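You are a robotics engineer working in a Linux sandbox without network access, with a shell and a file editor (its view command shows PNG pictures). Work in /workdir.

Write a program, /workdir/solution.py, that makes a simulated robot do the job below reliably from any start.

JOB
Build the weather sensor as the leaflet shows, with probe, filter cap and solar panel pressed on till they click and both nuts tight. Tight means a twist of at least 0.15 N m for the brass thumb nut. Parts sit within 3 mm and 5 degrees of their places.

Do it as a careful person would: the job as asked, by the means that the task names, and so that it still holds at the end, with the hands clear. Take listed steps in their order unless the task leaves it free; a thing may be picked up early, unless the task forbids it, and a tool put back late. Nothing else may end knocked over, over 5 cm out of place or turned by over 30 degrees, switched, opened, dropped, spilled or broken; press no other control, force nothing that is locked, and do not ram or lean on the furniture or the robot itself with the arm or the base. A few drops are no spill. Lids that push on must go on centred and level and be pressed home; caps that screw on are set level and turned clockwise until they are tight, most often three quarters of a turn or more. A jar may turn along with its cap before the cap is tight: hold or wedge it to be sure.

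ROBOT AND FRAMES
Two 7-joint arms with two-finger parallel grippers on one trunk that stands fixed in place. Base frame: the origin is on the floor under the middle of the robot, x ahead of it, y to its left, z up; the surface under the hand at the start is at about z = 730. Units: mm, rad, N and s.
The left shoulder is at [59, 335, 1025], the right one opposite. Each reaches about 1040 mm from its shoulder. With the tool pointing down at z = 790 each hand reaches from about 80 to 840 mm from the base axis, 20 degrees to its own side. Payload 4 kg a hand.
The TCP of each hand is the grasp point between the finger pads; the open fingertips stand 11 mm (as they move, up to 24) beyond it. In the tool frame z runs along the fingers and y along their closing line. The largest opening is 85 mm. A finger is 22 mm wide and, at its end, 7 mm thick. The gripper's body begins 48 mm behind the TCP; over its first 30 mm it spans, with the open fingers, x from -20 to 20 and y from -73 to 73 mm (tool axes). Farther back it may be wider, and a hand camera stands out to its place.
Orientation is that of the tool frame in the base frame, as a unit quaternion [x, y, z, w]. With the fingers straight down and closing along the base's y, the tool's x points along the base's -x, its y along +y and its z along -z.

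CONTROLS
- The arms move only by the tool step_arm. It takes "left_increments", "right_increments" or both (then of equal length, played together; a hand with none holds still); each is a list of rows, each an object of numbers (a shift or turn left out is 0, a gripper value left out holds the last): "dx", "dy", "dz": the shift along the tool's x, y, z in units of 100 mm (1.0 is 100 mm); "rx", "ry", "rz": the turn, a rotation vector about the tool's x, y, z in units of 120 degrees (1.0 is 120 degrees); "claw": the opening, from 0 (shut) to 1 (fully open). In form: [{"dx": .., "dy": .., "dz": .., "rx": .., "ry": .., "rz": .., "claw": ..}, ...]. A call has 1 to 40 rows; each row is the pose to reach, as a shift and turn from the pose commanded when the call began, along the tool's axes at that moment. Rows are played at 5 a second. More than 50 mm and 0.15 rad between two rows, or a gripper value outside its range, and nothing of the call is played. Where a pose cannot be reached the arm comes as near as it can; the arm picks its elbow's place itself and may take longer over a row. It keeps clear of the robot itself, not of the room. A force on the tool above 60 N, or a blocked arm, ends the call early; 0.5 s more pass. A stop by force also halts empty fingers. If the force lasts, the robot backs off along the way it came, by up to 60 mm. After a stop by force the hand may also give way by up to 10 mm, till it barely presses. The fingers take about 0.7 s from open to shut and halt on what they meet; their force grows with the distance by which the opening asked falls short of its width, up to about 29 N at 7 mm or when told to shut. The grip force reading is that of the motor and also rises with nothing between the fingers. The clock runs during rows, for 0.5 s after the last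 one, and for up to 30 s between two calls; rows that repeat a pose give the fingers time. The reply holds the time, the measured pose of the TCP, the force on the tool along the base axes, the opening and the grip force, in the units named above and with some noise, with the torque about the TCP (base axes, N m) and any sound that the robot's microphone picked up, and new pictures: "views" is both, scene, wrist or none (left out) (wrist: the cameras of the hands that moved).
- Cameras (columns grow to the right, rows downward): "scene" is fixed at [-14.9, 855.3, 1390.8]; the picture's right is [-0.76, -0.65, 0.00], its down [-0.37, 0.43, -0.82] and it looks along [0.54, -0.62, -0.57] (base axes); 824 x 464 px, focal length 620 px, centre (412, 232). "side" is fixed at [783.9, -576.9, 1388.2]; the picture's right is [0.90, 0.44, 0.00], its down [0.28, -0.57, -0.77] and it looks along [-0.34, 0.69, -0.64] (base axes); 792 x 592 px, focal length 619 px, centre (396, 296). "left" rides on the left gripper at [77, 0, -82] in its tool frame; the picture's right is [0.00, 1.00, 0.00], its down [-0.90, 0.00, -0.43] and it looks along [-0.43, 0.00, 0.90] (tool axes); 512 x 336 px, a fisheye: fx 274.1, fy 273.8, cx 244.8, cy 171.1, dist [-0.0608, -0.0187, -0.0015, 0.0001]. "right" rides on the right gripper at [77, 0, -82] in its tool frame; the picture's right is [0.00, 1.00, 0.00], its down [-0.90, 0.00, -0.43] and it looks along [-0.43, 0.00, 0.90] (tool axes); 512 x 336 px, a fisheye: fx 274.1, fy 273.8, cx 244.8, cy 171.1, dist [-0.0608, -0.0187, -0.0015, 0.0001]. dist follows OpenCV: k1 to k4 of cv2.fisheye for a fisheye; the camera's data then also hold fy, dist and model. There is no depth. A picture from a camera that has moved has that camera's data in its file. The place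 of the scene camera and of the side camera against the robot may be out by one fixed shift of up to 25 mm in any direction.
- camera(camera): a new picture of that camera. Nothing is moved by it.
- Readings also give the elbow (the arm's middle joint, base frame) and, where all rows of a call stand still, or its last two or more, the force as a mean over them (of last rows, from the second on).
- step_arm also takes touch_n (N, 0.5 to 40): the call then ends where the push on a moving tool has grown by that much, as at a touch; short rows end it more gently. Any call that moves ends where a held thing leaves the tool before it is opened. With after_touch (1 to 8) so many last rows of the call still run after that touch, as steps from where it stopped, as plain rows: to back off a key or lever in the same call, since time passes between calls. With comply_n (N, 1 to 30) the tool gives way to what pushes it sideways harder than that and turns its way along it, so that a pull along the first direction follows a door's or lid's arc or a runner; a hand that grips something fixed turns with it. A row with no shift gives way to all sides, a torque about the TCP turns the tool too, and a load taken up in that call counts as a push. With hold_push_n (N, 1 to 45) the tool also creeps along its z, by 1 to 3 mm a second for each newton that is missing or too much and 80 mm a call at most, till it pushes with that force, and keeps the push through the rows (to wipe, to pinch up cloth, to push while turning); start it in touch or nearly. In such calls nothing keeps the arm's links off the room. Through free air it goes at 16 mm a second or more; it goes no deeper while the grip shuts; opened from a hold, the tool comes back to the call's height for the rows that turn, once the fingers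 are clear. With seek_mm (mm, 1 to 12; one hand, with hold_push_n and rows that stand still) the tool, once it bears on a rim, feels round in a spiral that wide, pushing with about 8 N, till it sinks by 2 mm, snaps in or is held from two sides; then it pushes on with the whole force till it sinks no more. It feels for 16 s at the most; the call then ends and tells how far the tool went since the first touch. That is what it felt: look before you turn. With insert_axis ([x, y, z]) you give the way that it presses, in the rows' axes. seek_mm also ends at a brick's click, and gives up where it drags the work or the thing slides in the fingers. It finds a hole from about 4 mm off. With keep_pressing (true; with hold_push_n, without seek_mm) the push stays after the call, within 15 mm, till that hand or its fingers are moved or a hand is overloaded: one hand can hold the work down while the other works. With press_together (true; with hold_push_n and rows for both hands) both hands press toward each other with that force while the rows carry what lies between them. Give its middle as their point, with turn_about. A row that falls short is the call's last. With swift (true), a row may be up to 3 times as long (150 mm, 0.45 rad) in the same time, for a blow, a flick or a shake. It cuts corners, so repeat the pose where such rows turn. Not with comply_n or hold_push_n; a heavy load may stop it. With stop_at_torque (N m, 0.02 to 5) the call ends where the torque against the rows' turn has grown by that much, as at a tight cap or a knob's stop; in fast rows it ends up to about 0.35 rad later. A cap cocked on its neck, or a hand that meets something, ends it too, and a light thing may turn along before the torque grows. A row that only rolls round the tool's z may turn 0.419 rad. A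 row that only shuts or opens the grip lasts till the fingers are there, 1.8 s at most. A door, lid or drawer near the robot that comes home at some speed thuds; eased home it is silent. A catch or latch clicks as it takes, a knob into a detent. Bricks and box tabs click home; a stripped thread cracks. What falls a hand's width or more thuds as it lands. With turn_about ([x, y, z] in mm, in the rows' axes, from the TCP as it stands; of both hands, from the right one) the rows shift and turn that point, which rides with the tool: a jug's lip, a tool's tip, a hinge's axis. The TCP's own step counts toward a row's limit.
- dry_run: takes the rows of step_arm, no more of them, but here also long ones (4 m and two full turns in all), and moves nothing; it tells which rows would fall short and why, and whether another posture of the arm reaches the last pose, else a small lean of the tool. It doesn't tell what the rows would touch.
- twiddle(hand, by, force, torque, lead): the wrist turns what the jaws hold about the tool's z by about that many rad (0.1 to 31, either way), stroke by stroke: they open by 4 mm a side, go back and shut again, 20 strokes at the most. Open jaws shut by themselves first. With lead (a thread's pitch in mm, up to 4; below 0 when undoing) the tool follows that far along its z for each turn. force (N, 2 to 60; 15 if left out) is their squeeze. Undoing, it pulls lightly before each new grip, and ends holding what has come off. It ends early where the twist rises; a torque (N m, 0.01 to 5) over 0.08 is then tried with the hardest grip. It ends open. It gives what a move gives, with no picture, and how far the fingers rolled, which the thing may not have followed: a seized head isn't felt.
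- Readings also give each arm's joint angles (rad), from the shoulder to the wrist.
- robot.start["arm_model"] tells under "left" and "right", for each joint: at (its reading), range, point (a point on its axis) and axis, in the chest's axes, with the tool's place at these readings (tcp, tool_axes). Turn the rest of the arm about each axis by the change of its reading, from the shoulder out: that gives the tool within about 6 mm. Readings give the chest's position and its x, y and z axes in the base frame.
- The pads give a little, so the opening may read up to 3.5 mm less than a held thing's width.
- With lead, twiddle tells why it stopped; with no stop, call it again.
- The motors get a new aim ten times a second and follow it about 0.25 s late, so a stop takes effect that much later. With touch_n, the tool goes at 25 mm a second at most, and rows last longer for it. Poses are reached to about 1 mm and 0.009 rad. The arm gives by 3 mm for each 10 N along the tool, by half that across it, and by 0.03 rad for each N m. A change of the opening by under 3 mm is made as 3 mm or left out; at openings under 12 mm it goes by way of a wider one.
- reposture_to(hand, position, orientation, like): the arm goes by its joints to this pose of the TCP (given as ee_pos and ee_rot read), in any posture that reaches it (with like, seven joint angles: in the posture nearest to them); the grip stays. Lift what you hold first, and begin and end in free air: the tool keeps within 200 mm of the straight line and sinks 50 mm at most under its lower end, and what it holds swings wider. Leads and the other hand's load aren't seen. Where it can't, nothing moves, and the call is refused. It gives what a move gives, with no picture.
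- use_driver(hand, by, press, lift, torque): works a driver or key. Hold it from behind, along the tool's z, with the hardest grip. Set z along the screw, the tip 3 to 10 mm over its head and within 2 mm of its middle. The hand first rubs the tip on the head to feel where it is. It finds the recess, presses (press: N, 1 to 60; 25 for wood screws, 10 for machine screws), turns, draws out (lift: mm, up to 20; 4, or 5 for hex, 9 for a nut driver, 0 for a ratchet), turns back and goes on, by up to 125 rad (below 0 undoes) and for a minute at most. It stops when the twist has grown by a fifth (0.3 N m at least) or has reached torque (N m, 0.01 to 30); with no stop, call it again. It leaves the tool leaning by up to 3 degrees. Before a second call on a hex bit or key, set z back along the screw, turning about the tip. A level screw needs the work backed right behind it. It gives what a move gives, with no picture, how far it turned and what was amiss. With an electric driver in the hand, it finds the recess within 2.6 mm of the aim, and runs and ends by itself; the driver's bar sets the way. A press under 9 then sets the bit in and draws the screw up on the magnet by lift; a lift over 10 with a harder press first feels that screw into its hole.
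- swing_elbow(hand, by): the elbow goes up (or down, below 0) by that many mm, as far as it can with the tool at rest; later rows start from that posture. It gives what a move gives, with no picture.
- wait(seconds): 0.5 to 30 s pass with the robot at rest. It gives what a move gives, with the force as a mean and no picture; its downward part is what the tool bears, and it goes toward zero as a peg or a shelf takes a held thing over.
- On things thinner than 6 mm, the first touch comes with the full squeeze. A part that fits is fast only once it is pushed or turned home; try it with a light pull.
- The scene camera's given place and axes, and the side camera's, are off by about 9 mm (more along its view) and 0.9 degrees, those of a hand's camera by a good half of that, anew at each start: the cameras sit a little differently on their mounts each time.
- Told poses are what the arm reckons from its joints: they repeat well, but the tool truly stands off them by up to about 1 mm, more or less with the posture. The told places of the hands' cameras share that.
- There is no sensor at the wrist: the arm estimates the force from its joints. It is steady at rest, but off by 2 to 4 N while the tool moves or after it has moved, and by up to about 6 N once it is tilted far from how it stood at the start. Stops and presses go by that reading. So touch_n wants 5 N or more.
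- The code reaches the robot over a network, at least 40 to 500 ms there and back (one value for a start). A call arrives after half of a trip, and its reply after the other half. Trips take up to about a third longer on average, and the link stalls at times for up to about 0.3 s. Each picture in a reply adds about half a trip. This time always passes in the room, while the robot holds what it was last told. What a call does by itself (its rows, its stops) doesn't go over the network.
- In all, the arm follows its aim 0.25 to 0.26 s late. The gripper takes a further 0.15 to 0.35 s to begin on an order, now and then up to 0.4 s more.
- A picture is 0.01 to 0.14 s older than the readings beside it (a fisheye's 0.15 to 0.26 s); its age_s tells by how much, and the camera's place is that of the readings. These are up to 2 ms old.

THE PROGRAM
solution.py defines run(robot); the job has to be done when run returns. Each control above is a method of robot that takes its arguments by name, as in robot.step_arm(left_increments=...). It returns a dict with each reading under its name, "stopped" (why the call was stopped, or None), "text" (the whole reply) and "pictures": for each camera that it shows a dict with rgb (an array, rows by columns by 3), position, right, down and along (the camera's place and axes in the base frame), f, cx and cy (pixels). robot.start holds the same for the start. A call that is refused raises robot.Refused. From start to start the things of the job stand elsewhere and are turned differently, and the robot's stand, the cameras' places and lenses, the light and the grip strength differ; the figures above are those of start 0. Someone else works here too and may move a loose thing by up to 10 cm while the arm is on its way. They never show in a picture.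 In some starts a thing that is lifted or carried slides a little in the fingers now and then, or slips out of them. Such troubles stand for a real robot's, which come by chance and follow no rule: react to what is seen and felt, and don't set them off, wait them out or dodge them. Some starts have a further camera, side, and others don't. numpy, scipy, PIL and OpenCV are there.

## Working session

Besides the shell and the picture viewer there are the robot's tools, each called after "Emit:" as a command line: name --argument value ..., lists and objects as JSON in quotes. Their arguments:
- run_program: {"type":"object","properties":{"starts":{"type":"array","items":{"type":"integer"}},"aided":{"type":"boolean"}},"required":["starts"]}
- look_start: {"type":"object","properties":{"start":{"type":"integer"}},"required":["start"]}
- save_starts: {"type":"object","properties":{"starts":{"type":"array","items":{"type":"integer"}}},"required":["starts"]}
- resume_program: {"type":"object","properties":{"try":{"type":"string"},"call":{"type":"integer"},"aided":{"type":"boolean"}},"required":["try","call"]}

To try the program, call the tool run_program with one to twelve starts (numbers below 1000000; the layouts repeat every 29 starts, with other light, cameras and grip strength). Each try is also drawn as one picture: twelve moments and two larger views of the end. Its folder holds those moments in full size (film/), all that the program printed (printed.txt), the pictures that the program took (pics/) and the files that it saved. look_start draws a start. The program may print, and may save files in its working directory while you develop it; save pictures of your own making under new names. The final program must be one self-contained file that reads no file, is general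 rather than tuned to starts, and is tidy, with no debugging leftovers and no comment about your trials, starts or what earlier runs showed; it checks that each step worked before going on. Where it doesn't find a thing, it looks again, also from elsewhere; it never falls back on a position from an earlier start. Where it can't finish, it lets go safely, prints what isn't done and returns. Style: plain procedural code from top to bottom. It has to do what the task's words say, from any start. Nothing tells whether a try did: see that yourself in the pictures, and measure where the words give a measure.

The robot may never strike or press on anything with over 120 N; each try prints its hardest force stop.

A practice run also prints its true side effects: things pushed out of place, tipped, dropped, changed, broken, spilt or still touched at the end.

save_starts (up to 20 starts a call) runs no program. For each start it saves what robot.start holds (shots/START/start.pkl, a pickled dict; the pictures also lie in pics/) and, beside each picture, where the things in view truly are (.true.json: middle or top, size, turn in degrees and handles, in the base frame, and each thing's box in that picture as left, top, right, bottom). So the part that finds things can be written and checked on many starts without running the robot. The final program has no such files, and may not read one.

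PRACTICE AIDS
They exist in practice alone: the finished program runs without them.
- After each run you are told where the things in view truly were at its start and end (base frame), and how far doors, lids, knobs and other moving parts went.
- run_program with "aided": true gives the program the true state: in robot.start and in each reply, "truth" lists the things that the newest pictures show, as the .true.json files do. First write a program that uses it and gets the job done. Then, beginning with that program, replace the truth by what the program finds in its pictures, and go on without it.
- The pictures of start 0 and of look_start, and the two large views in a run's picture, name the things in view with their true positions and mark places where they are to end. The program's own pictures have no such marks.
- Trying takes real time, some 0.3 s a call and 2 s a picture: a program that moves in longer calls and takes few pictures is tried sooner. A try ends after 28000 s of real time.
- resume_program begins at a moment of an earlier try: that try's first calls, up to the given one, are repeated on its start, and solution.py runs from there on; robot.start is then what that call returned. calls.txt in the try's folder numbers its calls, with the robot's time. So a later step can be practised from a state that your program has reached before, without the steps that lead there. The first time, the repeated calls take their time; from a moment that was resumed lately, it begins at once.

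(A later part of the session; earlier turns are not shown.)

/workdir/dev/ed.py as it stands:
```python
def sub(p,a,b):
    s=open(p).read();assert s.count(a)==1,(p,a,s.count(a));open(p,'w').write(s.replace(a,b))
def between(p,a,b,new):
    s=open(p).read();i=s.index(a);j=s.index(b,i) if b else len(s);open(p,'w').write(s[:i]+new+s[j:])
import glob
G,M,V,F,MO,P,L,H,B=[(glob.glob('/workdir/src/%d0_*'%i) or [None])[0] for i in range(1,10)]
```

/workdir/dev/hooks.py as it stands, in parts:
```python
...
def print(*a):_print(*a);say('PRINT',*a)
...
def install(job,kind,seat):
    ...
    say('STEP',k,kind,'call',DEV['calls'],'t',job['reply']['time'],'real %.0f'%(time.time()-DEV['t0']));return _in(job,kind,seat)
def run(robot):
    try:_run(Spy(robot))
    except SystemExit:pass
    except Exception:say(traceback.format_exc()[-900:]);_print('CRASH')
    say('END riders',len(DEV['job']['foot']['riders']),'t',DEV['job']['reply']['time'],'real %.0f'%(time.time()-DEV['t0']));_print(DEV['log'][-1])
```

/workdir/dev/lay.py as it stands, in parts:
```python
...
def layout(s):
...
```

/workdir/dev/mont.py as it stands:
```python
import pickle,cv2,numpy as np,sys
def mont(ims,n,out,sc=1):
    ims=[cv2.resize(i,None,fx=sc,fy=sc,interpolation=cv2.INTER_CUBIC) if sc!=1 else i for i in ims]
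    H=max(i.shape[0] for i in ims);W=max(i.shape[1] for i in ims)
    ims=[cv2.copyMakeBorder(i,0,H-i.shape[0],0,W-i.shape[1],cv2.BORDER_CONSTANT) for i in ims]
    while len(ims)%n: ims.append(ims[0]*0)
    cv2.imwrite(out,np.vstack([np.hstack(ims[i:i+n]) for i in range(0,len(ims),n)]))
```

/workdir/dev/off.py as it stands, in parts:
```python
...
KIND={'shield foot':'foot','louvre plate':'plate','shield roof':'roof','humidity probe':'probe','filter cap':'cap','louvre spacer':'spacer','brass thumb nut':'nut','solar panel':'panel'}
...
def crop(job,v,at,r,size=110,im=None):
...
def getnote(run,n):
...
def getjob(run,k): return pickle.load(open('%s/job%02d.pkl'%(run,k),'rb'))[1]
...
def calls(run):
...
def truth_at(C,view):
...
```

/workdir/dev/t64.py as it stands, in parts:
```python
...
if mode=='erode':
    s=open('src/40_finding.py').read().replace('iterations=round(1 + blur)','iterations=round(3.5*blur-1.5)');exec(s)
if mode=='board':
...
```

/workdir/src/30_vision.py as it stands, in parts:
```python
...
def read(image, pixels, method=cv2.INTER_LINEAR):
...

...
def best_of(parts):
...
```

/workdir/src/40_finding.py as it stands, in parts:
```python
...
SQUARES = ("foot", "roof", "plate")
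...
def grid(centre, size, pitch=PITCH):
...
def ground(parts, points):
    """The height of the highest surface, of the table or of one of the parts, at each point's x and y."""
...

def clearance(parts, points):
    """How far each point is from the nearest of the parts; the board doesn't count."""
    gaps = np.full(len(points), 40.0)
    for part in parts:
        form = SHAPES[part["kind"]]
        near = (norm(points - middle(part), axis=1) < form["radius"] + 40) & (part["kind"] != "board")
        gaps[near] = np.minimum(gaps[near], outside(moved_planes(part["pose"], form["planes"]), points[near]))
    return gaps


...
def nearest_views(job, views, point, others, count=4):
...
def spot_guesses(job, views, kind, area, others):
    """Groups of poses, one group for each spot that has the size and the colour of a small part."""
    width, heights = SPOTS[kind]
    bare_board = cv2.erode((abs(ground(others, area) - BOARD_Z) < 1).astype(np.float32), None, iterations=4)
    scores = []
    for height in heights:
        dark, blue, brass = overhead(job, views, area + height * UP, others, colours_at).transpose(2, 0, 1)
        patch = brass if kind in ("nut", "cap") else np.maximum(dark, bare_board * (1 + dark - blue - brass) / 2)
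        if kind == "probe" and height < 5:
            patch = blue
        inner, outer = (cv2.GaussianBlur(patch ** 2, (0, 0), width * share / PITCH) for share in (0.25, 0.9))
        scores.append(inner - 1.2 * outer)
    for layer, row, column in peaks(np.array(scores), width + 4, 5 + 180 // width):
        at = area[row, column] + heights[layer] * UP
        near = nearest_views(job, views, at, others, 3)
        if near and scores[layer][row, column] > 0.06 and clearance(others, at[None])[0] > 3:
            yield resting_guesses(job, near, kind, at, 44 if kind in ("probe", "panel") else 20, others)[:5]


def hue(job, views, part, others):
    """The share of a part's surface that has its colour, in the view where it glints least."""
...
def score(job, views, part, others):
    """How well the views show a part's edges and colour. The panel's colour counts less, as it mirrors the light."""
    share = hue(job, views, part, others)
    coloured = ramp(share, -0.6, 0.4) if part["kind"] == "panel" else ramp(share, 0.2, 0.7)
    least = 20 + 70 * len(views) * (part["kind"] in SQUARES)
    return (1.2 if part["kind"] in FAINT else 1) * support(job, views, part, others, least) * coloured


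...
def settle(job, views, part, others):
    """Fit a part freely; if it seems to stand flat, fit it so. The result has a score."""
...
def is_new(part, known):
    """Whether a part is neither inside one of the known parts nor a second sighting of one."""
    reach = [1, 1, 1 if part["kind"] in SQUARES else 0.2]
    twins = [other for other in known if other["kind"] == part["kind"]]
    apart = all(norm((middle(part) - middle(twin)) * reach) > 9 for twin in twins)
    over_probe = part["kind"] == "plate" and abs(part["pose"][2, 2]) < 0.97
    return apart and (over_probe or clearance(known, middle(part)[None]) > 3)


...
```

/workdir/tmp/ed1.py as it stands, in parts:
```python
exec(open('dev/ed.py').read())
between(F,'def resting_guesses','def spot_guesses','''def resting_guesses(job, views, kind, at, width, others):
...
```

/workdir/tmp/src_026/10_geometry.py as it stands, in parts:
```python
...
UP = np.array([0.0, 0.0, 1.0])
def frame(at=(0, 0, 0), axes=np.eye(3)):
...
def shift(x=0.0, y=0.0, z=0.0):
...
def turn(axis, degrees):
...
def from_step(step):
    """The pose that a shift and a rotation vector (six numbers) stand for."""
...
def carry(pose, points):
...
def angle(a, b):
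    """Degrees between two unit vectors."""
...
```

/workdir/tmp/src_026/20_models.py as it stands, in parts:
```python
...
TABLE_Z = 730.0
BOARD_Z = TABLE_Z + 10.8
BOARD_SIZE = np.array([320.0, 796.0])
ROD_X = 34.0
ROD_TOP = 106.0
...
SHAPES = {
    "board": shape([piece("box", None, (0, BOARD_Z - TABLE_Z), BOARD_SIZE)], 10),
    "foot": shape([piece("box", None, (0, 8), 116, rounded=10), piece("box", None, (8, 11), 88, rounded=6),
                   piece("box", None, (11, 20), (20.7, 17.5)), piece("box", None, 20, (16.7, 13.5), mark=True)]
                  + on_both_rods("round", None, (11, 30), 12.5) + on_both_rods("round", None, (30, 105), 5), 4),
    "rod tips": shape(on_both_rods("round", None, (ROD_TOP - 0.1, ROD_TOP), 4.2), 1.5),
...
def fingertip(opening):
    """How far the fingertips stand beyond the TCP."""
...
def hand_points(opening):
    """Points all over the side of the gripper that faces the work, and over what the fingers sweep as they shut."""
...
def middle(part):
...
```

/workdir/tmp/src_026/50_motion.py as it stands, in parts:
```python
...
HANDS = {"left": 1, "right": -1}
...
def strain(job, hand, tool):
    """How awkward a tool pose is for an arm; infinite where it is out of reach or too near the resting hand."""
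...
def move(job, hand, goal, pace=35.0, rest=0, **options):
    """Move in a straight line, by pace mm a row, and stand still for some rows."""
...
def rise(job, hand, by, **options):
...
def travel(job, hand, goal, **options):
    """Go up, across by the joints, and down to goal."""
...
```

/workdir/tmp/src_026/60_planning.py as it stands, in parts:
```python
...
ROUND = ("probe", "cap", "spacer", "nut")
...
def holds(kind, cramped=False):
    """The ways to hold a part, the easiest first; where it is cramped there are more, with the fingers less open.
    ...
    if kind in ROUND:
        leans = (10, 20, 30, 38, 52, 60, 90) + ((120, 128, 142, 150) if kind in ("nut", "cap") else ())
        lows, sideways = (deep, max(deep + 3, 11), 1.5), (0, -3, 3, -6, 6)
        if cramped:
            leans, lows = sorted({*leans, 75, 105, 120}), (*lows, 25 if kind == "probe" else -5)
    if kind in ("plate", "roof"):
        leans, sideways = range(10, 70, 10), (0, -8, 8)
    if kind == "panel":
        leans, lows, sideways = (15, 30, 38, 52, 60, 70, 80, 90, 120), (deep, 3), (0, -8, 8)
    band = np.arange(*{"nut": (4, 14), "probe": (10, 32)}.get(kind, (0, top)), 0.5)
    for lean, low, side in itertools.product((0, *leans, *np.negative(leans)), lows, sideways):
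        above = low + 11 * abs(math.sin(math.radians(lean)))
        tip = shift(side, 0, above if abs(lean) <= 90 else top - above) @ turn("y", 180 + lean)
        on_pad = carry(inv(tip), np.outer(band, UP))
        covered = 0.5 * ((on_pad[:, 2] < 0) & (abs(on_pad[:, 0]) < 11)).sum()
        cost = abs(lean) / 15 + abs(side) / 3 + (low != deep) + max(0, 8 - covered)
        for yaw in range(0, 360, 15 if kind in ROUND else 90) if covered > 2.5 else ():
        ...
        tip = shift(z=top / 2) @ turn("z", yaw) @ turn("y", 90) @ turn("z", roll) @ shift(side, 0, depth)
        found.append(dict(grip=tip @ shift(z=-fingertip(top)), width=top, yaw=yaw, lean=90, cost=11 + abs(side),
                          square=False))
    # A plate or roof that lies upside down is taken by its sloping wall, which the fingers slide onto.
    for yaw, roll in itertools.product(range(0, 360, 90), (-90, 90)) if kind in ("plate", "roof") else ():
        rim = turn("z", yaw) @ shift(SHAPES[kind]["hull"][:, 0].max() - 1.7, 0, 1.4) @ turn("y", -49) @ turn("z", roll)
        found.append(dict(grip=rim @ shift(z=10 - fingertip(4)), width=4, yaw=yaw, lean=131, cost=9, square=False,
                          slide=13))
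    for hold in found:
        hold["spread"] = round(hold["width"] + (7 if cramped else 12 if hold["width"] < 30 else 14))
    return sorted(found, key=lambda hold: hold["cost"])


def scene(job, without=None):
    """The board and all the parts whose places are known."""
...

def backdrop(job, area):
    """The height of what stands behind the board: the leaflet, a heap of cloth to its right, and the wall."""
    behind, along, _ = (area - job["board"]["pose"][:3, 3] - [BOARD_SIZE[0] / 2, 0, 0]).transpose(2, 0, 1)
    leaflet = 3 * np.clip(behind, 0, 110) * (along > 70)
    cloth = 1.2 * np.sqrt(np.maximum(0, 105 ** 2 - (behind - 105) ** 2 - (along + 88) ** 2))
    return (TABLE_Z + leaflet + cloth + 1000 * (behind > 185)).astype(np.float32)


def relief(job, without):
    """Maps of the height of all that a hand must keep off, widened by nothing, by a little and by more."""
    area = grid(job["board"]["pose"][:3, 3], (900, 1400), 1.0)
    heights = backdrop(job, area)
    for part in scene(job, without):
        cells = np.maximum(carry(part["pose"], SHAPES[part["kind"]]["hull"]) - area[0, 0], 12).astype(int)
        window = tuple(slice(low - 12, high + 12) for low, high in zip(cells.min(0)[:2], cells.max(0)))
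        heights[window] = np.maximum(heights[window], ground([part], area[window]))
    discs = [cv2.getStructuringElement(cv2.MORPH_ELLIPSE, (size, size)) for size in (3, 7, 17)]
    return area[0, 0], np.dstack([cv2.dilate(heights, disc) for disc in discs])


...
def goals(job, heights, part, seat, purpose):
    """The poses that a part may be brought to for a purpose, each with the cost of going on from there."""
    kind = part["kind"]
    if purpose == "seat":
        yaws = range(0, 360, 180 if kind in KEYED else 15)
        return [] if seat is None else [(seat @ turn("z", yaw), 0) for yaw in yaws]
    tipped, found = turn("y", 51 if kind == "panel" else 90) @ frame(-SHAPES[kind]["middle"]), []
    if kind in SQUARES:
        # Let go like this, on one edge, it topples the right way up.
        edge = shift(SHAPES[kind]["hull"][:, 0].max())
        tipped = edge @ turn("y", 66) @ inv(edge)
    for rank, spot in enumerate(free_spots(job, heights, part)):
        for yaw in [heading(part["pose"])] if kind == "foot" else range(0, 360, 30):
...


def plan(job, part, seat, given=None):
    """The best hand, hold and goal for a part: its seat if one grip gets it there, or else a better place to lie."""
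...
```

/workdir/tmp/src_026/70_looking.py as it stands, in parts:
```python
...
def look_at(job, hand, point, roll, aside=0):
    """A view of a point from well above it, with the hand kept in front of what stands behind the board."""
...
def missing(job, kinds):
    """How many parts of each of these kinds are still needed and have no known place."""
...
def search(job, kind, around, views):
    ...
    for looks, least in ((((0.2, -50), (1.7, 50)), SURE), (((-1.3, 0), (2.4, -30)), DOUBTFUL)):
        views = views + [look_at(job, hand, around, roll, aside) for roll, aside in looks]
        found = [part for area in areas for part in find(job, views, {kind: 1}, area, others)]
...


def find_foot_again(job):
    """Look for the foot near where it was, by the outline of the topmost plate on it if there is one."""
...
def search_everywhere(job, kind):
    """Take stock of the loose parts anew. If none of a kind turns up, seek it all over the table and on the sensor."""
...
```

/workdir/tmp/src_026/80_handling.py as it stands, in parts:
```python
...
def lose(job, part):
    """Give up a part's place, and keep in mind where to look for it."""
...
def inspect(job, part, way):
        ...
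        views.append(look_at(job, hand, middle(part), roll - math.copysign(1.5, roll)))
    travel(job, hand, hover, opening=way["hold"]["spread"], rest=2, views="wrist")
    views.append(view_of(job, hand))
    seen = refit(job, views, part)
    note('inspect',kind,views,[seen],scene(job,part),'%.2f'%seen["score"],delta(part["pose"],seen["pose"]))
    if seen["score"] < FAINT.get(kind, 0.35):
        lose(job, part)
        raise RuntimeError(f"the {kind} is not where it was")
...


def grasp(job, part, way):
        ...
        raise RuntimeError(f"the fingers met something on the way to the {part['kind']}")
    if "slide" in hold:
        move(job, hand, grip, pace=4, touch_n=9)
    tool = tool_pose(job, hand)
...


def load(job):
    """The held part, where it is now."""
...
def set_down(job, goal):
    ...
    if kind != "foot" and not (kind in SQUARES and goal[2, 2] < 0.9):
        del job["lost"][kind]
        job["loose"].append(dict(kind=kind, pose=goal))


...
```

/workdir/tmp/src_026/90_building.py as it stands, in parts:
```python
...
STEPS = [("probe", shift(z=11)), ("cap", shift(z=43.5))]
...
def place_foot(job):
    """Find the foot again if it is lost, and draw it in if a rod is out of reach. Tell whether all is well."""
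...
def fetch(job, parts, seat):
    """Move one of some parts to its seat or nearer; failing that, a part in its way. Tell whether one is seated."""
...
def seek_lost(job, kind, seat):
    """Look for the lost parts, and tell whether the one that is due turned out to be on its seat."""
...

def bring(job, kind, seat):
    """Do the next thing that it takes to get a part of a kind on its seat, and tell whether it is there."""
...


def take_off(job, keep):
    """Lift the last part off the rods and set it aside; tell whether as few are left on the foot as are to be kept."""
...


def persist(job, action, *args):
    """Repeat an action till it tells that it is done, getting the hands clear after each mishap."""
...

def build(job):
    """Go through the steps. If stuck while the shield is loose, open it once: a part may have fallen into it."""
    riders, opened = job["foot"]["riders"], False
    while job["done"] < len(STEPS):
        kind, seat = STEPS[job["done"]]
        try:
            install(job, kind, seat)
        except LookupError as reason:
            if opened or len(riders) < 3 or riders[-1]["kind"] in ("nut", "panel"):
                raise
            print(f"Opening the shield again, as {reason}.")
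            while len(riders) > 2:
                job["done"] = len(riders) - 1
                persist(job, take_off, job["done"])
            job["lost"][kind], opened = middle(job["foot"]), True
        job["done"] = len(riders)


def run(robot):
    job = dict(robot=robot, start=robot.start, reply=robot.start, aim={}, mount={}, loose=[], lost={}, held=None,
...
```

```bash
cd /workdir && cat > tmp/ed2.py <<'E'
exec(open('dev/ed.py').read())
sub(F,'''    over_probe = part["kind"] == "plate" and abs(part["pose"][2, 2]) < 0.97
    return apart and (over_probe or''','''    leaning = part["kind"] in SQUARES and abs(part["pose"][2, 2]) < 0.97
    return apart and (leaning or''')
sub(F,'20 + 70 * len(views)','20 + 130 * len(views)')
E
python tmp/ed2.py; cat > tmp/q8.py <<'E'
exec(open('/workdir/dev/off.py').read())
seen=set()
for run in sorted(glob.glob('runs/02[016]*')):
    C=calls(run);board=getjob(run,0)['board']['pose'][:3,3]
    for line in open(run+'/log.txt'):
        m=re.match(r'  search (cap|nut|spacer|probe|panel) .* n(\d+)',line)
        if m:
            n=int(m[2]);d=pickle.load(open('%s/n%03d.pkl'%(run,n),'rb'))
            if not d['parts']:continue
            p=best_of(d['parts']);T=[]
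            for v in d['views'][-2:]:
                h,pic,t,o=pickle.load(open('%s/v%03d.pkl'%(run,v['id']),'rb'))
                t=truth_at(C,dict(hand=h,tool=t));T+=[x for x in (t[1] if t else []) if KIND.get(x['name'])==m[1]]
            e=min([norm(middle(p)-x['centre']) for x in T],default=999)
            key=(run,m[1],*(middle(p)/20).round())
            if key in seen:continue
            seen.add(key)
            if e>4 or p['score']<0.56:print(run[5:],n,m[1],(middle(p)-board).round(),'%.2f'%p['score'],'REAL' if e<4 else 'off %d'%e)
E
python tmp/q8.py
```

```text
020_start119 39 spacer [-200. -126.   27.] 0.65 off 18
021_start147 5 probe [-82.  -5.  32.] 0.54 REAL
021_start147 8 probe [ -96. -239.   19.] 0.34 REAL
021_start147 54 spacer [-40.  99.  18.] 0.52 REAL
021_start147 77 spacer [-38. 106.  17.] 0.53 REAL
021_start147 95 spacer [-76. -79.  18.] 0.42 REAL
021_start147 114 spacer [-38.   2. 100.] 0.31 off 40
021_start149 98 spacer [210. 155.   8.] 0.40 off 297
021_start149 100 spacer [249. 315.  13.] 0.41 off 417
021_start149 102 spacer [210. 144.   8.] 0.30 off 292
021_start149 103 spacer [203. 142.   8.] 0.30 off 285
021_start149 105 spacer [384.  -3.   5.] 0.32 off 446
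021_start152 5 probe [ -91. -162.   19.] 0.45 REAL
021_start154 82 spacer [ 10. -25.  15.] 0.31 off 77
021_start154 87 spacer [-40. -12.  99.] 0.30 off 28
021_start154 90 spacer [  -3. -328.   38.] 0.53 off 299
021_start154 92 spacer [  11. -312.   19.] 0.43 off 288
021_start154 93 spacer [  13. -324.   38.] 0.35 off 299
021_start154 101 spacer [224. 139.   8.] 0.35 off 304
021_start154 110 spacer [242. 260.  11.] 0.32 off 378
026_start149 55 spacer [-39. -15.  98.] 0.37 off 37
026_start149 71 spacer [-421.  257.    7.] 0.38 off 428
026_start149 73 spacer [ -62. -601.   10.] 0.42 off 568
026_start149 74 spacer [-285. -606.    7.] 0.37 off 616
026_start149 76 spacer [-325.  604.    8.] 0.31 off 631
026_start149 77 spacer [ 188. -602.   10.] 0.38 off 619
026_start149 78 spacer [ 224. -604.   10.] 0.31 off 636
026_start149 81 spacer [ 369. -225.   12.] 0.37 off 469
026_start149 139 spacer [-39.   4. 100.] 0.32 off 26
026_start162 3 probe [ 119. -288.   40.] 0.30 off 552
026_start162 102 nut [-406. -594.   10.] 0.35 off 666
026_start201 28 spacer [-176. -211.   11.] 0.32 off 86
026_start201 29 spacer [-51. -29.  55.] 0.30 off 45
026_start201 109 spacer [252. 267.   9.] 0.42 off 391
026_start201 119 spacer [204. 158.  10.] 0.64 off 293
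026_start201 120 spacer [219. 160.   8.] 0.34 off 308
026_start201 125 spacer [231. 145.  15.] 0.38 off 312
026_start209 3 probe [ 54. 236.  17.] 0.47 REAL
026_start209 4 probe [-58. 189.  41.] 0.42 off 122
026_start209 42 spacer [  4. 144.  17.] 0.54 REAL
```

```bash
cd /workdir && cat > tmp/q5.py <<'E'
exec(open('/workdir/dev/off.py').read())
ims=[]
for run,n,z,r in (('runs/026_start162',96,90,85),('runs/026_start201',62,20,60),('runs/026_start149',138,70,60)):
    d=getnote(run,n);foot=[p for p in d['others'] if p['kind']=='foot'][0];print(d.keys())
    for v in d['views']: ims.append(crop(d,v,foot['pose'][:3,3]+[0,0,z],r,400))
mont(ims,4,'tmp/a.png')
E
python tmp/q5.py
```

```text
dict_keys(['views', 'parts', 'others', 'mount', 'text'])
dict_keys(['views', 'parts', 'others', 'mount', 'text'])
dict_keys(['views', 'parts', 'others', 'mount', 'text'])
```

View /workdir/tmp/a.png

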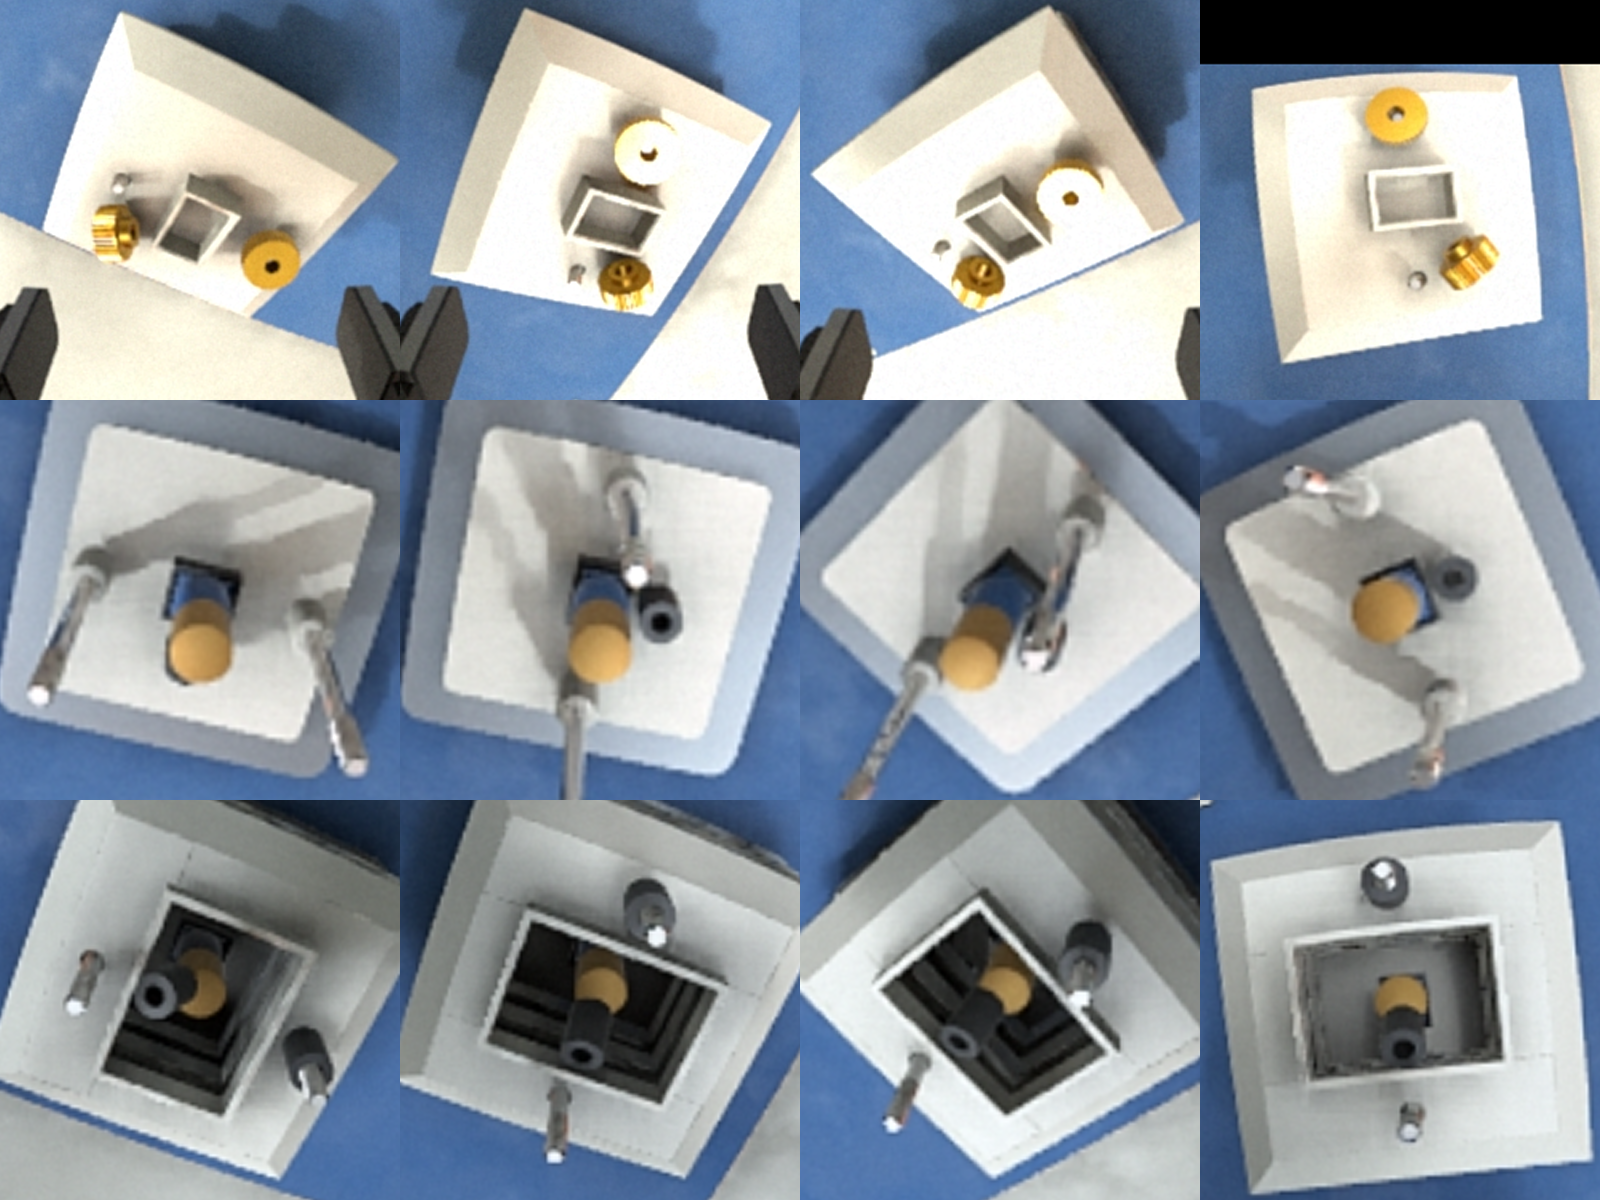

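```bash
cd /workdir && cat >> dev/off.py <<'E'
_getnote=getnote
def getnote(run,n):
    d=_getnote(run,n)
    for p in d['others']:
        if p['kind'] in('board','foot'):d.setdefault(p['kind'],p)
    return d
E
cat > tmp/q9.py <<'E'
exec(open('/workdir/dev/off.py').read())
s=open('src/40_finding.py').read().replace('''        if near and scores[layer]''','''        if norm((at-TRUE)[:2])<25:print('  peak',(at-TRUE).round(),len(near),round(float(scores[layer][row, column]),3),clearance(others, at[None]).round(1))
        if near and scores[layer]''');exec(s)
for run,n,kind,TRUE in (('runs/026_start162',96,'nut',(643,211,841)),('runs/026_start201',62,'spacer',(646,35,761)),('runs/026_start201',63,'spacer',(646,35,761)),('runs/026_start149',138,'spacer',(563,196,813))):
    d=getnote(run,n);others=d['others'];foot=d['foot']
    deck = ground(others, carry(foot["pose"], (0, 38, 0)))
    for area in grid(np.r_[middle(foot)[:2], deck], 140),grid(np.r_[middle(foot)[:2], BOARD_Z + ROD_TOP - 10], 100):
        print(run,n,area[0,0,2])
        for poses in spot_guesses(d,d['views'],kind,area,others):
            near=nearest_views(d,d['views'],poses[0][:3,3]+12*UP,others)
            R=[settle(d,near,dict(kind=kind,pose=p),others) for p in poses]
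            if norm((middle(R[0])-TRUE)[:2])<25:print('    ',len(near),[(round(norm(middle(dict(kind=kind,pose=p))-TRUE)),round(norm(middle(r)-TRUE)),round(angle(r['pose'][:3,2],UP)),round(float(r['score']),2),round(float(hue(d,near,r,others)),2),bool(is_new(r,others))) for p,r in zip(poses,R)])
E
python tmp/q9.py
```

```text
runs/026_start162 96 835.7938595277487
  peak [-2.  1. -4.] 3 0.626 [1.]
runs/026_start162 96 836.8
  peak [ 0.  1. -3.] 3 0.601 [2.]
runs/026_start201 62 752.4377405456092
  peak [-2.  1. -8.] 3 0.457 [1.]
  peak [ 10. -11.   2.] 3 0.061 [2.]
runs/026_start201 62 836.8
  peak [-2. -1. 87.] 3 0.044 [34.3]
  peak [10. 19. 77.] 3 0.01 [15.1]
runs/026_start201 63 752.4377405456092
  peak [-2.  1. -8.] 3 0.489 [1.]
  peak [ 10. -11.   2.] 3 0.146 [2.]
runs/026_start201 63 836.8
  peak [-4.  1. 77.] 3 0.036 [33.3]
  peak [24. -3. 77.] 3 0.013 [28.1]
runs/026_start149 138 814.6939765447797
  peak [23.  3. 13.] 3 0.39 [1.9]
  peak [-21.   1.  13.] 3 0.381 [2.]
  peak [ 7.  3. 13.] 3 0.272 [1.9]
  peak [ 1. 23.  3.] 3 0.24 [-2.3]
runs/026_start149 138 836.8
     4 [(29, 30, 62, 0.17, 1.0, True), (31, 31, 30, 0.19, 1.0, True), (27, 27, 57, 0.13, 1.0, True), (36, 35, 29, 0.23, 0.99, True), (38, 38, 87, 0.13, 0.61, True)]
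  peak [-15.  -5.  25.] 3 0.314 [14.1]
     4 [(25, 26, 59, 0.15, 1.0, True), (25, 24, 64, 0.25, 1.0, True), (19, 20, 86, 0.2, 1.0, True), (26, 26, 30, 0.16, 1.0, True), (27, 28, 30, 0.18, 1.0, True)]
  peak [ 1. -3. 25.] 3 0.206 [14.]
     4 [(22, 22, 32, 0.22, 0.99, True), (22, 21, 29, 0.23, 0.97, True), (25, 26, 59, 0.15, 1.0, True), (17, 17, 88, 0.17, 0.85, True), (20, 20, 4, 0.29, 0.93, True)]
  peak [ 1. 21. 25.] 3 0.143 [-0.4]
  peak [  7. -19.  35.] 3 0.141 [20.5]
     4 [(28, 29, 60, 0.12, 0.75, True), (28, 27, 33, 0.17, 0.89, True), (28, 27, 29, 0.17, 0.88, True), (28, 29, 59, 0.13, 0.74, True), (20, 21, 91, 0.15, 0.9, True)]
  peak [25. -1. 25.] 3 0.117 [14.]
     4 [(25, 25, 94, 0.3, 1.0, True), (26, 27, 84, 0.2, 1.0, True), (28, 27, 62, 0.2, 1.0, True), (27, 27, 35, 0.21, 0.99, True), (28, 28, 62, 0.15, 0.99, True)]
```

```bash
cd /workdir && cat > tmp/ed3.py <<'E'
exec(open('dev/ed.py').read())
between(P,'def backdrop','def relief','')
sub(F,'def clearance(parts, points):','''def backdrop(job, area):
    """The height of what stands around the board: the leaflet, a heap of cloth, the wall, a chair beside the table."""
    behind, along, _ = (area - job["board"]["pose"][:3, 3] - [BOARD_SIZE[0] / 2, 0, 0]).transpose(2, 0, 1)
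    leaflet = 3 * np.clip(behind, 0, 110) * (along > 70)
    cloth = 1.2 * np.sqrt(np.maximum(0, 105 ** 2 - (behind - 105) ** 2 - (along + 88) ** 2))
    return (TABLE_Z + leaflet + cloth + 1000 * (behind > 185) + 185 * (along < -TABLE_SIZE[1] / 2)).astype(np.float32)


def on_table(job, area):
    """Whether each point lies over the open table, where parts can be."""
    inside = abs(area[..., :2] - job["board"]["pose"][:2, 3]) < TABLE_SIZE / 2 - 12
    return inside.all(2) & (backdrop(job, area) < TABLE_Z + 50)


def clearance(parts, points):''')
sub(M,'BOARD_SIZE = np','TABLE_SIZE = np.array([820.0, 1190.0])\nBOARD_SIZE = np')
sub(F,'scores.append(inner - 1.2 * outer)','scores.append((inner - 1.2 * outer) * on_table(job, area))')
sub(F,'clearance(others, at[None])[0] > 3','clearance(others, at[None] + 5 * UP)[0] > 3')
sub(P,'(15, 30, 38, 52, 60, 70, 80, 90, 120)','(15, 30, 38, 52, 60, 70, 80, 90)')
sub(P,'''    for hold in found:
        hold["spread"]''','''    # A panel that lies upside down is taken by its plug.
    for yaw, lean in itertools.product((0, 180), (-130, -122, 122, 130)) if kind == "panel" else ():
        tip = turn("z", yaw) @ shift(-math.copysign(3, lean), 0, 5) @ turn("y", 180 + lean)
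        found.append(dict(grip=tip @ shift(z=-fingertip(30)), width=30, yaw=yaw, lean=lean, cost=8, square=False))
    for hold in found:
        hold["spread"]''')
sub(P,'''turn("y", 51 if kind == "panel" else 90) @ frame(-SHAPES[kind]["middle"]), []
    if kind in SQUARES:''','''turn("y", 90) @ frame(-SHAPES[kind]["middle"]), []
    if kind not in ROUND:''')
between(H,'''    if "slide" in hold:
        move(job, hand, job["aim"][hand] @ shift(z=-3''','''        del job["lost"][kind]
        job["loose"].append(dict(kind=kind, pose=goal))''','''    topples = kind not in ROUND and goal[2, 2] < 0.9
    if topples:
        # The fingers are stood up as they draw back, so that the part doesn't hang on to the lower one.
        tip, away = carry(job["aim"][hand], fingertip(0) * UP), -tool[:3, 2] * [1, 1, 0]
        swing = frame(tip + 50 * away + 5 * UP) @ from_step([0, 0, 0, *0.8 * np.cross(away, UP)]) @ frame(-tip)
        move(job, hand, swing @ job["aim"][hand], pace=4, opening=max(36, hold["spread"]), touch_n=15)
    rise(job, hand, 50)
    if kind != "foot" and not topples:
''')
sub(H,'''    travel(job, hand, hover, opening=way["hold"]["spread"], rest=2, views="wrist")
''','''    try:
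        travel(job, hand, hover, opening=way["hold"]["spread"], rest=2, views="wrist")
    except RuntimeError:
        lose(job, part)
        raise
''')
between(B,'def bring','def take_off','''def on_sensor(job, part):
    """Whether a loose part lies on the sensor or leans on it."""
    return abs(carry(inv(job["foot"]["pose"]), middle(part))[:2]).max() < (100 if part["kind"] in SQUARES else 58)


def bring(job, kind, seat):
    """Do the next thing that it takes to get a part of a kind on its seat, and tell whether it is there."""
    if "foot" in job["lost"]:
        with contextlib.suppress(RuntimeError):
            find_foot_again(job)
    # A fallen part may be what hides the foot, so it is sought and taken away even while the foot is not found.
    if "foot" in job["lost"] and missing(job, [kind]):
        job["lost"].setdefault(kind, middle(job["foot"]))
    if seek_lost(job, kind, seat):
        return True
    for part in job["loose"]:
        if on_sensor(job, part):
            return fetch(job, [part], seat if part["kind"] == kind and "foot" not in job["lost"] else None)
    if not place_foot(job):
        return False
    parts = [part for part in job["loose"] if part["kind"] == kind]
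    if not parts:
        search_everywhere(job, kind)
        return False
    parts.sort(key=lambda part: norm(middle(part) - middle(job["foot"])) - 300 * ("views" in part))
    return fetch(job, parts, seat)


''')
between(B,'def build','def run(','''def build(job):
    """Go through the steps. If one gets stuck while the shield is loose, open it: a part may have fallen in."""
    riders, opened_at = job["foot"]["riders"], []
    while len(riders) < len(STEPS):
        step = job["done"] = len(riders)
        try:
            install(job, *STEPS[step])
        except LookupError as reason:
            if step in opened_at or step < 3 or riders[-1]["kind"] in ("nut", "panel"):
                raise
            print(f"Opening the shield again, as {reason}.")
            opened_at.append(step)
            while len(riders) > 2:
                persist(job, take_off, len(riders) - 1)
                job["done"] = len(riders)
            job["lost"][STEPS[step][0]] = middle(job["foot"])


''')
sub(L,'views = views + [look_at(job, hand, around, roll, aside) for roll, aside in looks]','views = views + [look_at(job, hand, around, roll - job["mishaps"] % 3 / 3, aside) for roll, aside in looks]')
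E
python tmp/ed3.py; cat dev/t62.py; cat dev/hooks.py | head -80
```

```text
exec(open('/workdir/dev/lay.py').read())
rng=np.random.default_rng(1)
jobs=[layout(s) for s in (27,0,1,7)]
cases=dict(probe=(0,[90]),cap=(1,[90,90,0,180]),spacer0=(3,[90,90,0]),spacer1=(7,[90,90,0]),spacer2=(10,[90,0]),nut=(13,[0,180,90,36]),panel=(14,[0,180,25,51]))
for name in sys.argv[1:]:
    k,tilts=cases[name];kind=STEPS[k][0];bad=[];n=0;t0=time.time()
    while n<24:
        job=dict(jobs[n%4]);job['mishaps']=int(os.environ.get('M',3))
        job['foot']=dict(job['foot'],riders=[dict(kind=a,pose=b) for a,b in STEPS[:k]]);job['loose']=[]
        tilt=tilts[rng.integers(len(tilts))];xy=rng.uniform(-72,72,2);yaw=rng.uniform(0,360)
        pose=job['foot']['pose']@shift(*xy)@turn('z',yaw)@turn('y',tilt)@frame(-SHAPES[kind]['middle'])
        hull=carry(pose,SHAPES[kind]['hull']);gaps=hull[:,2]-ground(scene(job),hull);pose=shift(z=-gaps.min())@pose;gaps-=gaps.min()
        part=dict(kind=kind,pose=pose)
        if cv2.pointPolygonTest(cv2.convexHull(hull[gaps<2,:2].astype(np.float32)),middle(part)[:2],True)<-1 or (middle(part)[2]>BOARD_Z+108 and k<12):continue
        job['loose']=[part];n+=1
        w=plan(job,part,job['foot']['pose']@STEPS[k][1])
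        if not w:bad.append((n%4,tilt,*xy.round().astype(int).tolist(),round(yaw),round(middle(part)[2]-BOARD_Z)))
    print(name,len(bad),'of',n,'%.0fs'%(time.time()-t0),bad,flush=True)


# ======== development hooks
import pickle,time,traceback,base64,zlib
DEV=dict(job=None,calls=0,n=0,t0=time.time(),views=[],log=[])
def say(*a):
    DEV['log'].append(' '.join(str(x) for x in a))
    with open('log.txt','a') as f:f.write(DEV['log'][-1]+'\n')
def note(*a):
    isl=lambda x:isinstance(x,list) and all(isinstance(y,dict) for y in x);lists=[x for x in a if isl(x)][:3];rest=[x for x in a if not isl(x)]
    if len(lists)==3:
        job=DEV['job'];DEV['n']+=1
        pickle.dump(dict(views=[dict(id=v['id'],load=v['load']) for v in lists[0]],parts=lists[1],others=lists[2],mount=job['mount'],text=rest),open('n%03d.pkl'%DEV['n'],'wb'));rest.append('n%d'%DEV['n'])
    say(' ',*rest)
_mv=make_view
def make_view(hand,picture,tool,opening):
    v=_mv(hand,picture,tool,opening)
    if DEV.get('last') is picture:v['id']=len(DEV['views'])-1;return v
    DEV['last']=picture;v['id']=len(DEV['views']);DEV['views'].append(1)
    pickle.dump((hand,picture,tool,opening),open('v%03d.pkl'%v['id'],'wb'));return v
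class Spy:
    def __init__(s,r):s.r=r;s.start=dict(r.start,pictures={h:dict(position=[0,0,0],right=[1,0,0],down=[0,1,0],along=[0,0,1]) for h in HANDS}) if RESUME else r.start;s.Refused=r.Refused
    def __getattr__(s,n):
        def f(**k):
            try:r=getattr(s.r,n)(**k)
            except s.r.Refused as e:
                say('   !',DEV['calls'],n,'REFUSED',e);raise
            DEV['calls']+=1
            if time.time()-DEV['t0']>LIMIT:say('TIME UP');raise SystemExit
            with open('calls.pkl','ab') as g:pickle.dump((DEV['calls'],n,k,{a:b for a,b in r.items() if a!='pictures'}),g)
            x=[l for l in r['text'].split('\n') if l.strip() and not l.startswith(('left_','right_','chest','time')) and 'joints allow' not in l and 'stops so far' not in l]
            h=k.get('hand') or ('left' if 'left_increments' in k else 'right')
            if (x or r.get('stopped')) and not DEV.get('quiet'):say('   !',DEV['calls'],n,'t%s'%r.get('time'),'STOP' if r.get('stopped') else '',' | '.join(x)[:600],'F',r.get(h+'_force'),'T',r.get(h+'_wrist_torque'),'op',r.get(h+'_opening'))
            return r
        return f
def delta(a,b):return ' '.join('%.1f'%x for x in to_step(inv(a)@b)*[1,1,1,57.3,57.3,57.3]).replace('-0.0','0').replace('0.0','0')
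def stock(job):return ' '.join('%s:%.0f:%.2f'%(p['kind'],angle(p['pose'][:3,2],UP),p['score']) for p in job['loose'])
_print=print
def print(*a):_print(*a);say('PRINT',*a)
_ts,_in,_run=take_stock,install,run
def state(job):
    d={k:v for k,v in job.items() if k not in('robot','reply','start')}
    d['loose']=[{k:v for k,v in p.items() if k!='views'} for p in d['loose']];d['foot']={k:v for k,v in d['foot'].items() if k!='views'}
    return d|dict(start={k:job['start'][k] for k in('arm_model','chest position')})
def take_stock(job):
    DEV['job']=job
    if RESUME:
        DEV['calls'],old=pickle.loads(zlib.decompress(base64.b64decode(RESUME)));job.update(old);return True
    r=_ts(job);say('stock',stock(job));return r
def install(job,kind,seat):
    k=DEV['step']=len(job['foot']['riders'])
    if k>=STOP_AT:raise SystemExit
    pickle.dump((DEV['calls'],state(job)),open('job%02d.pkl'%k,'wb'))
    say('STEP',k,kind,'call',DEV['calls'],'t',job['reply']['time'],'real %.0f'%(time.time()-DEV['t0']));return _in(job,kind,seat)
def run(robot):
    try:_run(Spy(robot))
    except SystemExit:pass
    except Exception:say(traceback.format_exc()[-900:]);_print('CRASH')
    say('END riders',len(DEV['job']['foot']['riders']),'t',DEV['job']['reply']['time'],'real %.0f'%(time.time()-DEV['t0']));_print(DEV['log'][-1])
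```

```bash
cd /workdir && cat > dev/t68.py <<'E'
exec(open('/workdir/dev/lay.py').read())
rng=np.random.default_rng(1)
jobs=[layout(s) for s in (27,0,1,7)]
for n in range(20):
    job=dict(jobs[n%4],mishaps=1);k=14;kind='panel'
    job['foot']=dict(job['foot'],riders=[dict(kind=a,pose=b) for a,b in STEPS[:k]]);job['loose']=[]
    xy=job['board']['pose'][:2,3]+[rng.uniform(-130,140),rng.uniform(-370,-95)];yaw=rng.uniform(0,360)
    tilt=turn('y',180) if n<14 else turn('y',90) if n<16 else turn('y',51) if n<18 else turn('x',39)
    pose=shift(*xy)@turn('z',yaw)@tilt@frame(-SHAPES[kind]['middle'])
    hull=carry(pose,SHAPES[kind]['hull']);gaps=hull[:,2]-ground(scene(job),hull);pose=shift(z=-gaps.min())@pose
    part=dict(kind=kind,pose=pose);job['loose']=[part];t=time.time()
    w=plan(job,part,job['foot']['pose']@STEPS[k][1])
    print(n,xy.round(),round(yaw),w and (w['hand'],w['purpose'],int(w['hold']['lean']),round(w['cost'],1),round(angle((w['goal']@w['hold']['grip'])[:3,2],-UP))),'%.0fs'%(time.time()-t),flush=True)
for run,n,kind,around,true in sum([pickle.load(open(f,'rb')) for f in sorted(glob.glob('tmp/fallen?.pkl'))],[]):
    d=getnote('runs/'+run,n);k=sum(norm(middle(p)[:2]-middle(d['foot'])[:2])<40 for p in d['others'][2:])
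    job=dict(getjob('runs/'+run,k),mishaps=1);job['loose']=d['others'][2+k:]+[true];job['foot']['pose']=d['foot']['pose']
    w=plan(job,true,None)
    print(run,n,kind,round(angle(true['pose'][:3,2],UP)),on_sensor(job,true),w and (w['hand'],w['purpose'],int(w['hold']['lean']),w['hold']['width'],round(w['cost'],1)),flush=True)
E
(python dev/t68.py > tmp/e.txt 2>&1 &) ; cat dev/t50.py; timeout 500 python dev/t50.py '026_start*' 0; cat tmp/e.txt
```

```text
exec(open('/workdir/dev/off.py').read())
for run in sorted(glob.glob('runs/'+sys.argv[1]))[int(sys.argv[2])::2]:
    job=getjob(run,0);old=job['loose'];job['loose']=[];n=min(v['id'] for v in pickle.load(open(run+'/n001.pkl','rb'))['views'])
    views=[getview(run,i) for i in range(2,n)];t=time.time()
    new=find(job,views,missing(job,("roof","plate",*SPOTS)),whole_area(job),scene(job))
    bad=[(p['kind'],middle(p).round(),round(p['score'],2)) for p in new if min(norm(middle(p)-middle(o)) for o in old)>2]
    print(run,len(views),len(new),bad,[round(float(p['score']),2) for p in new if p['kind']=='panel'],'%.0fs'%(time.time()-t),flush=True)
runs/026_start149 16 15 [] [0.73] 31s
runs/026_start160 16 15 [] [0.74] 33s
runs/026_start163 16 15 [] [0.75] 42s
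runs/026_start169 16 15 [] [0.73] 34s
runs/026_start204 16 15 [] [0.73] 33s
runs/026_start208 16 15 [] [0.68] 37s
0 [729. -74.] 52 ('right', 'lie', 130, np.float64(18.5), 64) 1s
1 [ 749. -150.] 152 ('right', 'lie', 130, np.float64(16.0), 64) 1s
2 [ 765. -223.] 198 None 2s
3 [548.  22.] 194 None 1s
4 [ 680. -118.] 109 ('right', 'lie', 130, np.float64(16.3), 64) 1s
5 [ 615. -198.] 145 None 1s
6 [ 596. -263.] 270 ('left', 'lie', 130, np.float64(14.6), 64) 1s
7 [617. -52.] 353 None 1s
8 [ 851. -136.] 195 None 2s
9 [ 567. -191.] 349 ('left', 'lie', 130, np.float64(14.4), 64) 1s
10 [ 681. -303.] 224 None 3s
11 [751. -16.] 330 ('right', 'lie', 130, np.float64(15.2), 64) 1s
12 [ 602. -190.] 165 ('left', 'lie', 130, np.float64(18.7), 64) 1s
13 [509. -59.] 307 ('right', 'lie', 130, np.float64(15.5), 64) 1s
14 [ 702. -264.] 302 ('right', 'lie', -90, np.float64(10.1), 24) 1s
15 [679. -45.] 271 ('right', 'stand', -30, np.float64(6.8), 30) 0s
16 [ 631. -110.] 246 ('right', 'stand', 15, np.float64(3.7), 15) 0s
17 [ 705. -183.] 289 ('right', 'stand', 15, np.float64(3.9), 15) 0s
18 [ 593. -313.] 308 ('right', 'stand', -15, np.float64(2.5), 15) 1s
19 [774.  56.] 170 ('right', 'lie', -90, np.float64(11.2), 24) 1s
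021_start152 40 plate 72 True ('left', 'stand', 10, 61, np.float64(5.0))
026_start163 26 plate 50 True ('left', 'stand', 0, 61, np.float64(2.7))
021_start154 32 plate 13 True ('left', 'stand', 0, 61, np.float64(1.9))
021_start162 39 plate 33 True ('left', 'stand', 0, 61, np.float64(2.2))
021_start163 24 plate 61 True ('left', 'stand', 40, 45, np.float64(10.8))
026_start169 34 plate 55 True ('left', 'stand', 50, 45, np.float64(8.5))
026_start160 18 plate 180 False ('left', 'lie', 131, 4, np.float64(21.1))
026_start160 71 roof 66 True ('left', 'stand', 60, 22.7, np.float64(10.4))
026_start204 79 roof 54 True None
021_start162 18 plate 39 True ('left', 'stand', 0, 61, np.float64(2.3))
021_start162 63 plate 46 True ('left', 'stand', 0, 61, np.float64(2.4))
021_start169 36 plate 53 True ('left', 'stand', 50, 45, np.float64(8.5))
026_start169 78 roof 45 True ('left', 'stand', 40, 22.7, np.float64(9.6))
```

```bash
cd /workdir && cat > tmp/q10.py <<'E'
exec(open('/workdir/dev/off.py').read())
run,n,kind,around,true=pickle.load(open('tmp/fallen1.pkl','rb'))[1]
d=getnote('runs/'+run,n);k=11
job=dict(getjob('runs/'+run,k),mishaps=1);job['loose']=d['others'][2+k:]+[true];job['foot']['pose']=d['foot']['pose']
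H=relief(job,true);print(true['pose'].round(2),middle(job['foot']))
for h in holds('roof'):
    t=true['pose']@h['grip']
    if t[2,2]<-.45:
        s=[strain(job,x,t) for x in HANDS];s2=[strain(job,x,shift(z=55)@t) for x in HANDS]
        if min(s)<99:
            P=carry(t,hand_points(h['spread']));c=(P-H[0])[:,:2].round().astype(int);g=P[:,2]-H[1][c[:,0],c[:,1],0]
            print(h['lean'],h['yaw'],round(h['cost'],1),np.round(s,1),np.round(s2,1),g.min().round(1),P[g.argmin()].round())
E
python tmp/q10.py
```

```text
[[ -0.17  -0.58   0.79 654.98]
 [  0.98  -0.11   0.14  64.22]
 [  0.01   0.8    0.59 792.09]
 [  0.     0.     0.     1.  ]] [613.85307083  34.48439807 794.58303185]
50 90 6.0 [0.5 inf] [1.3 inf] -10.7 [665.  83. 800.]
-50 270 6.0 [2.3 inf] [3.1 inf] -10.7 [665.  83. 800.]
60 90 6.7 [0.1 1.4] [0.1 inf] -11.1 [665.  83. 799.]
-60 270 6.7 [1.7 inf] [1.7 inf] -11.1 [665.  83. 799.]
```

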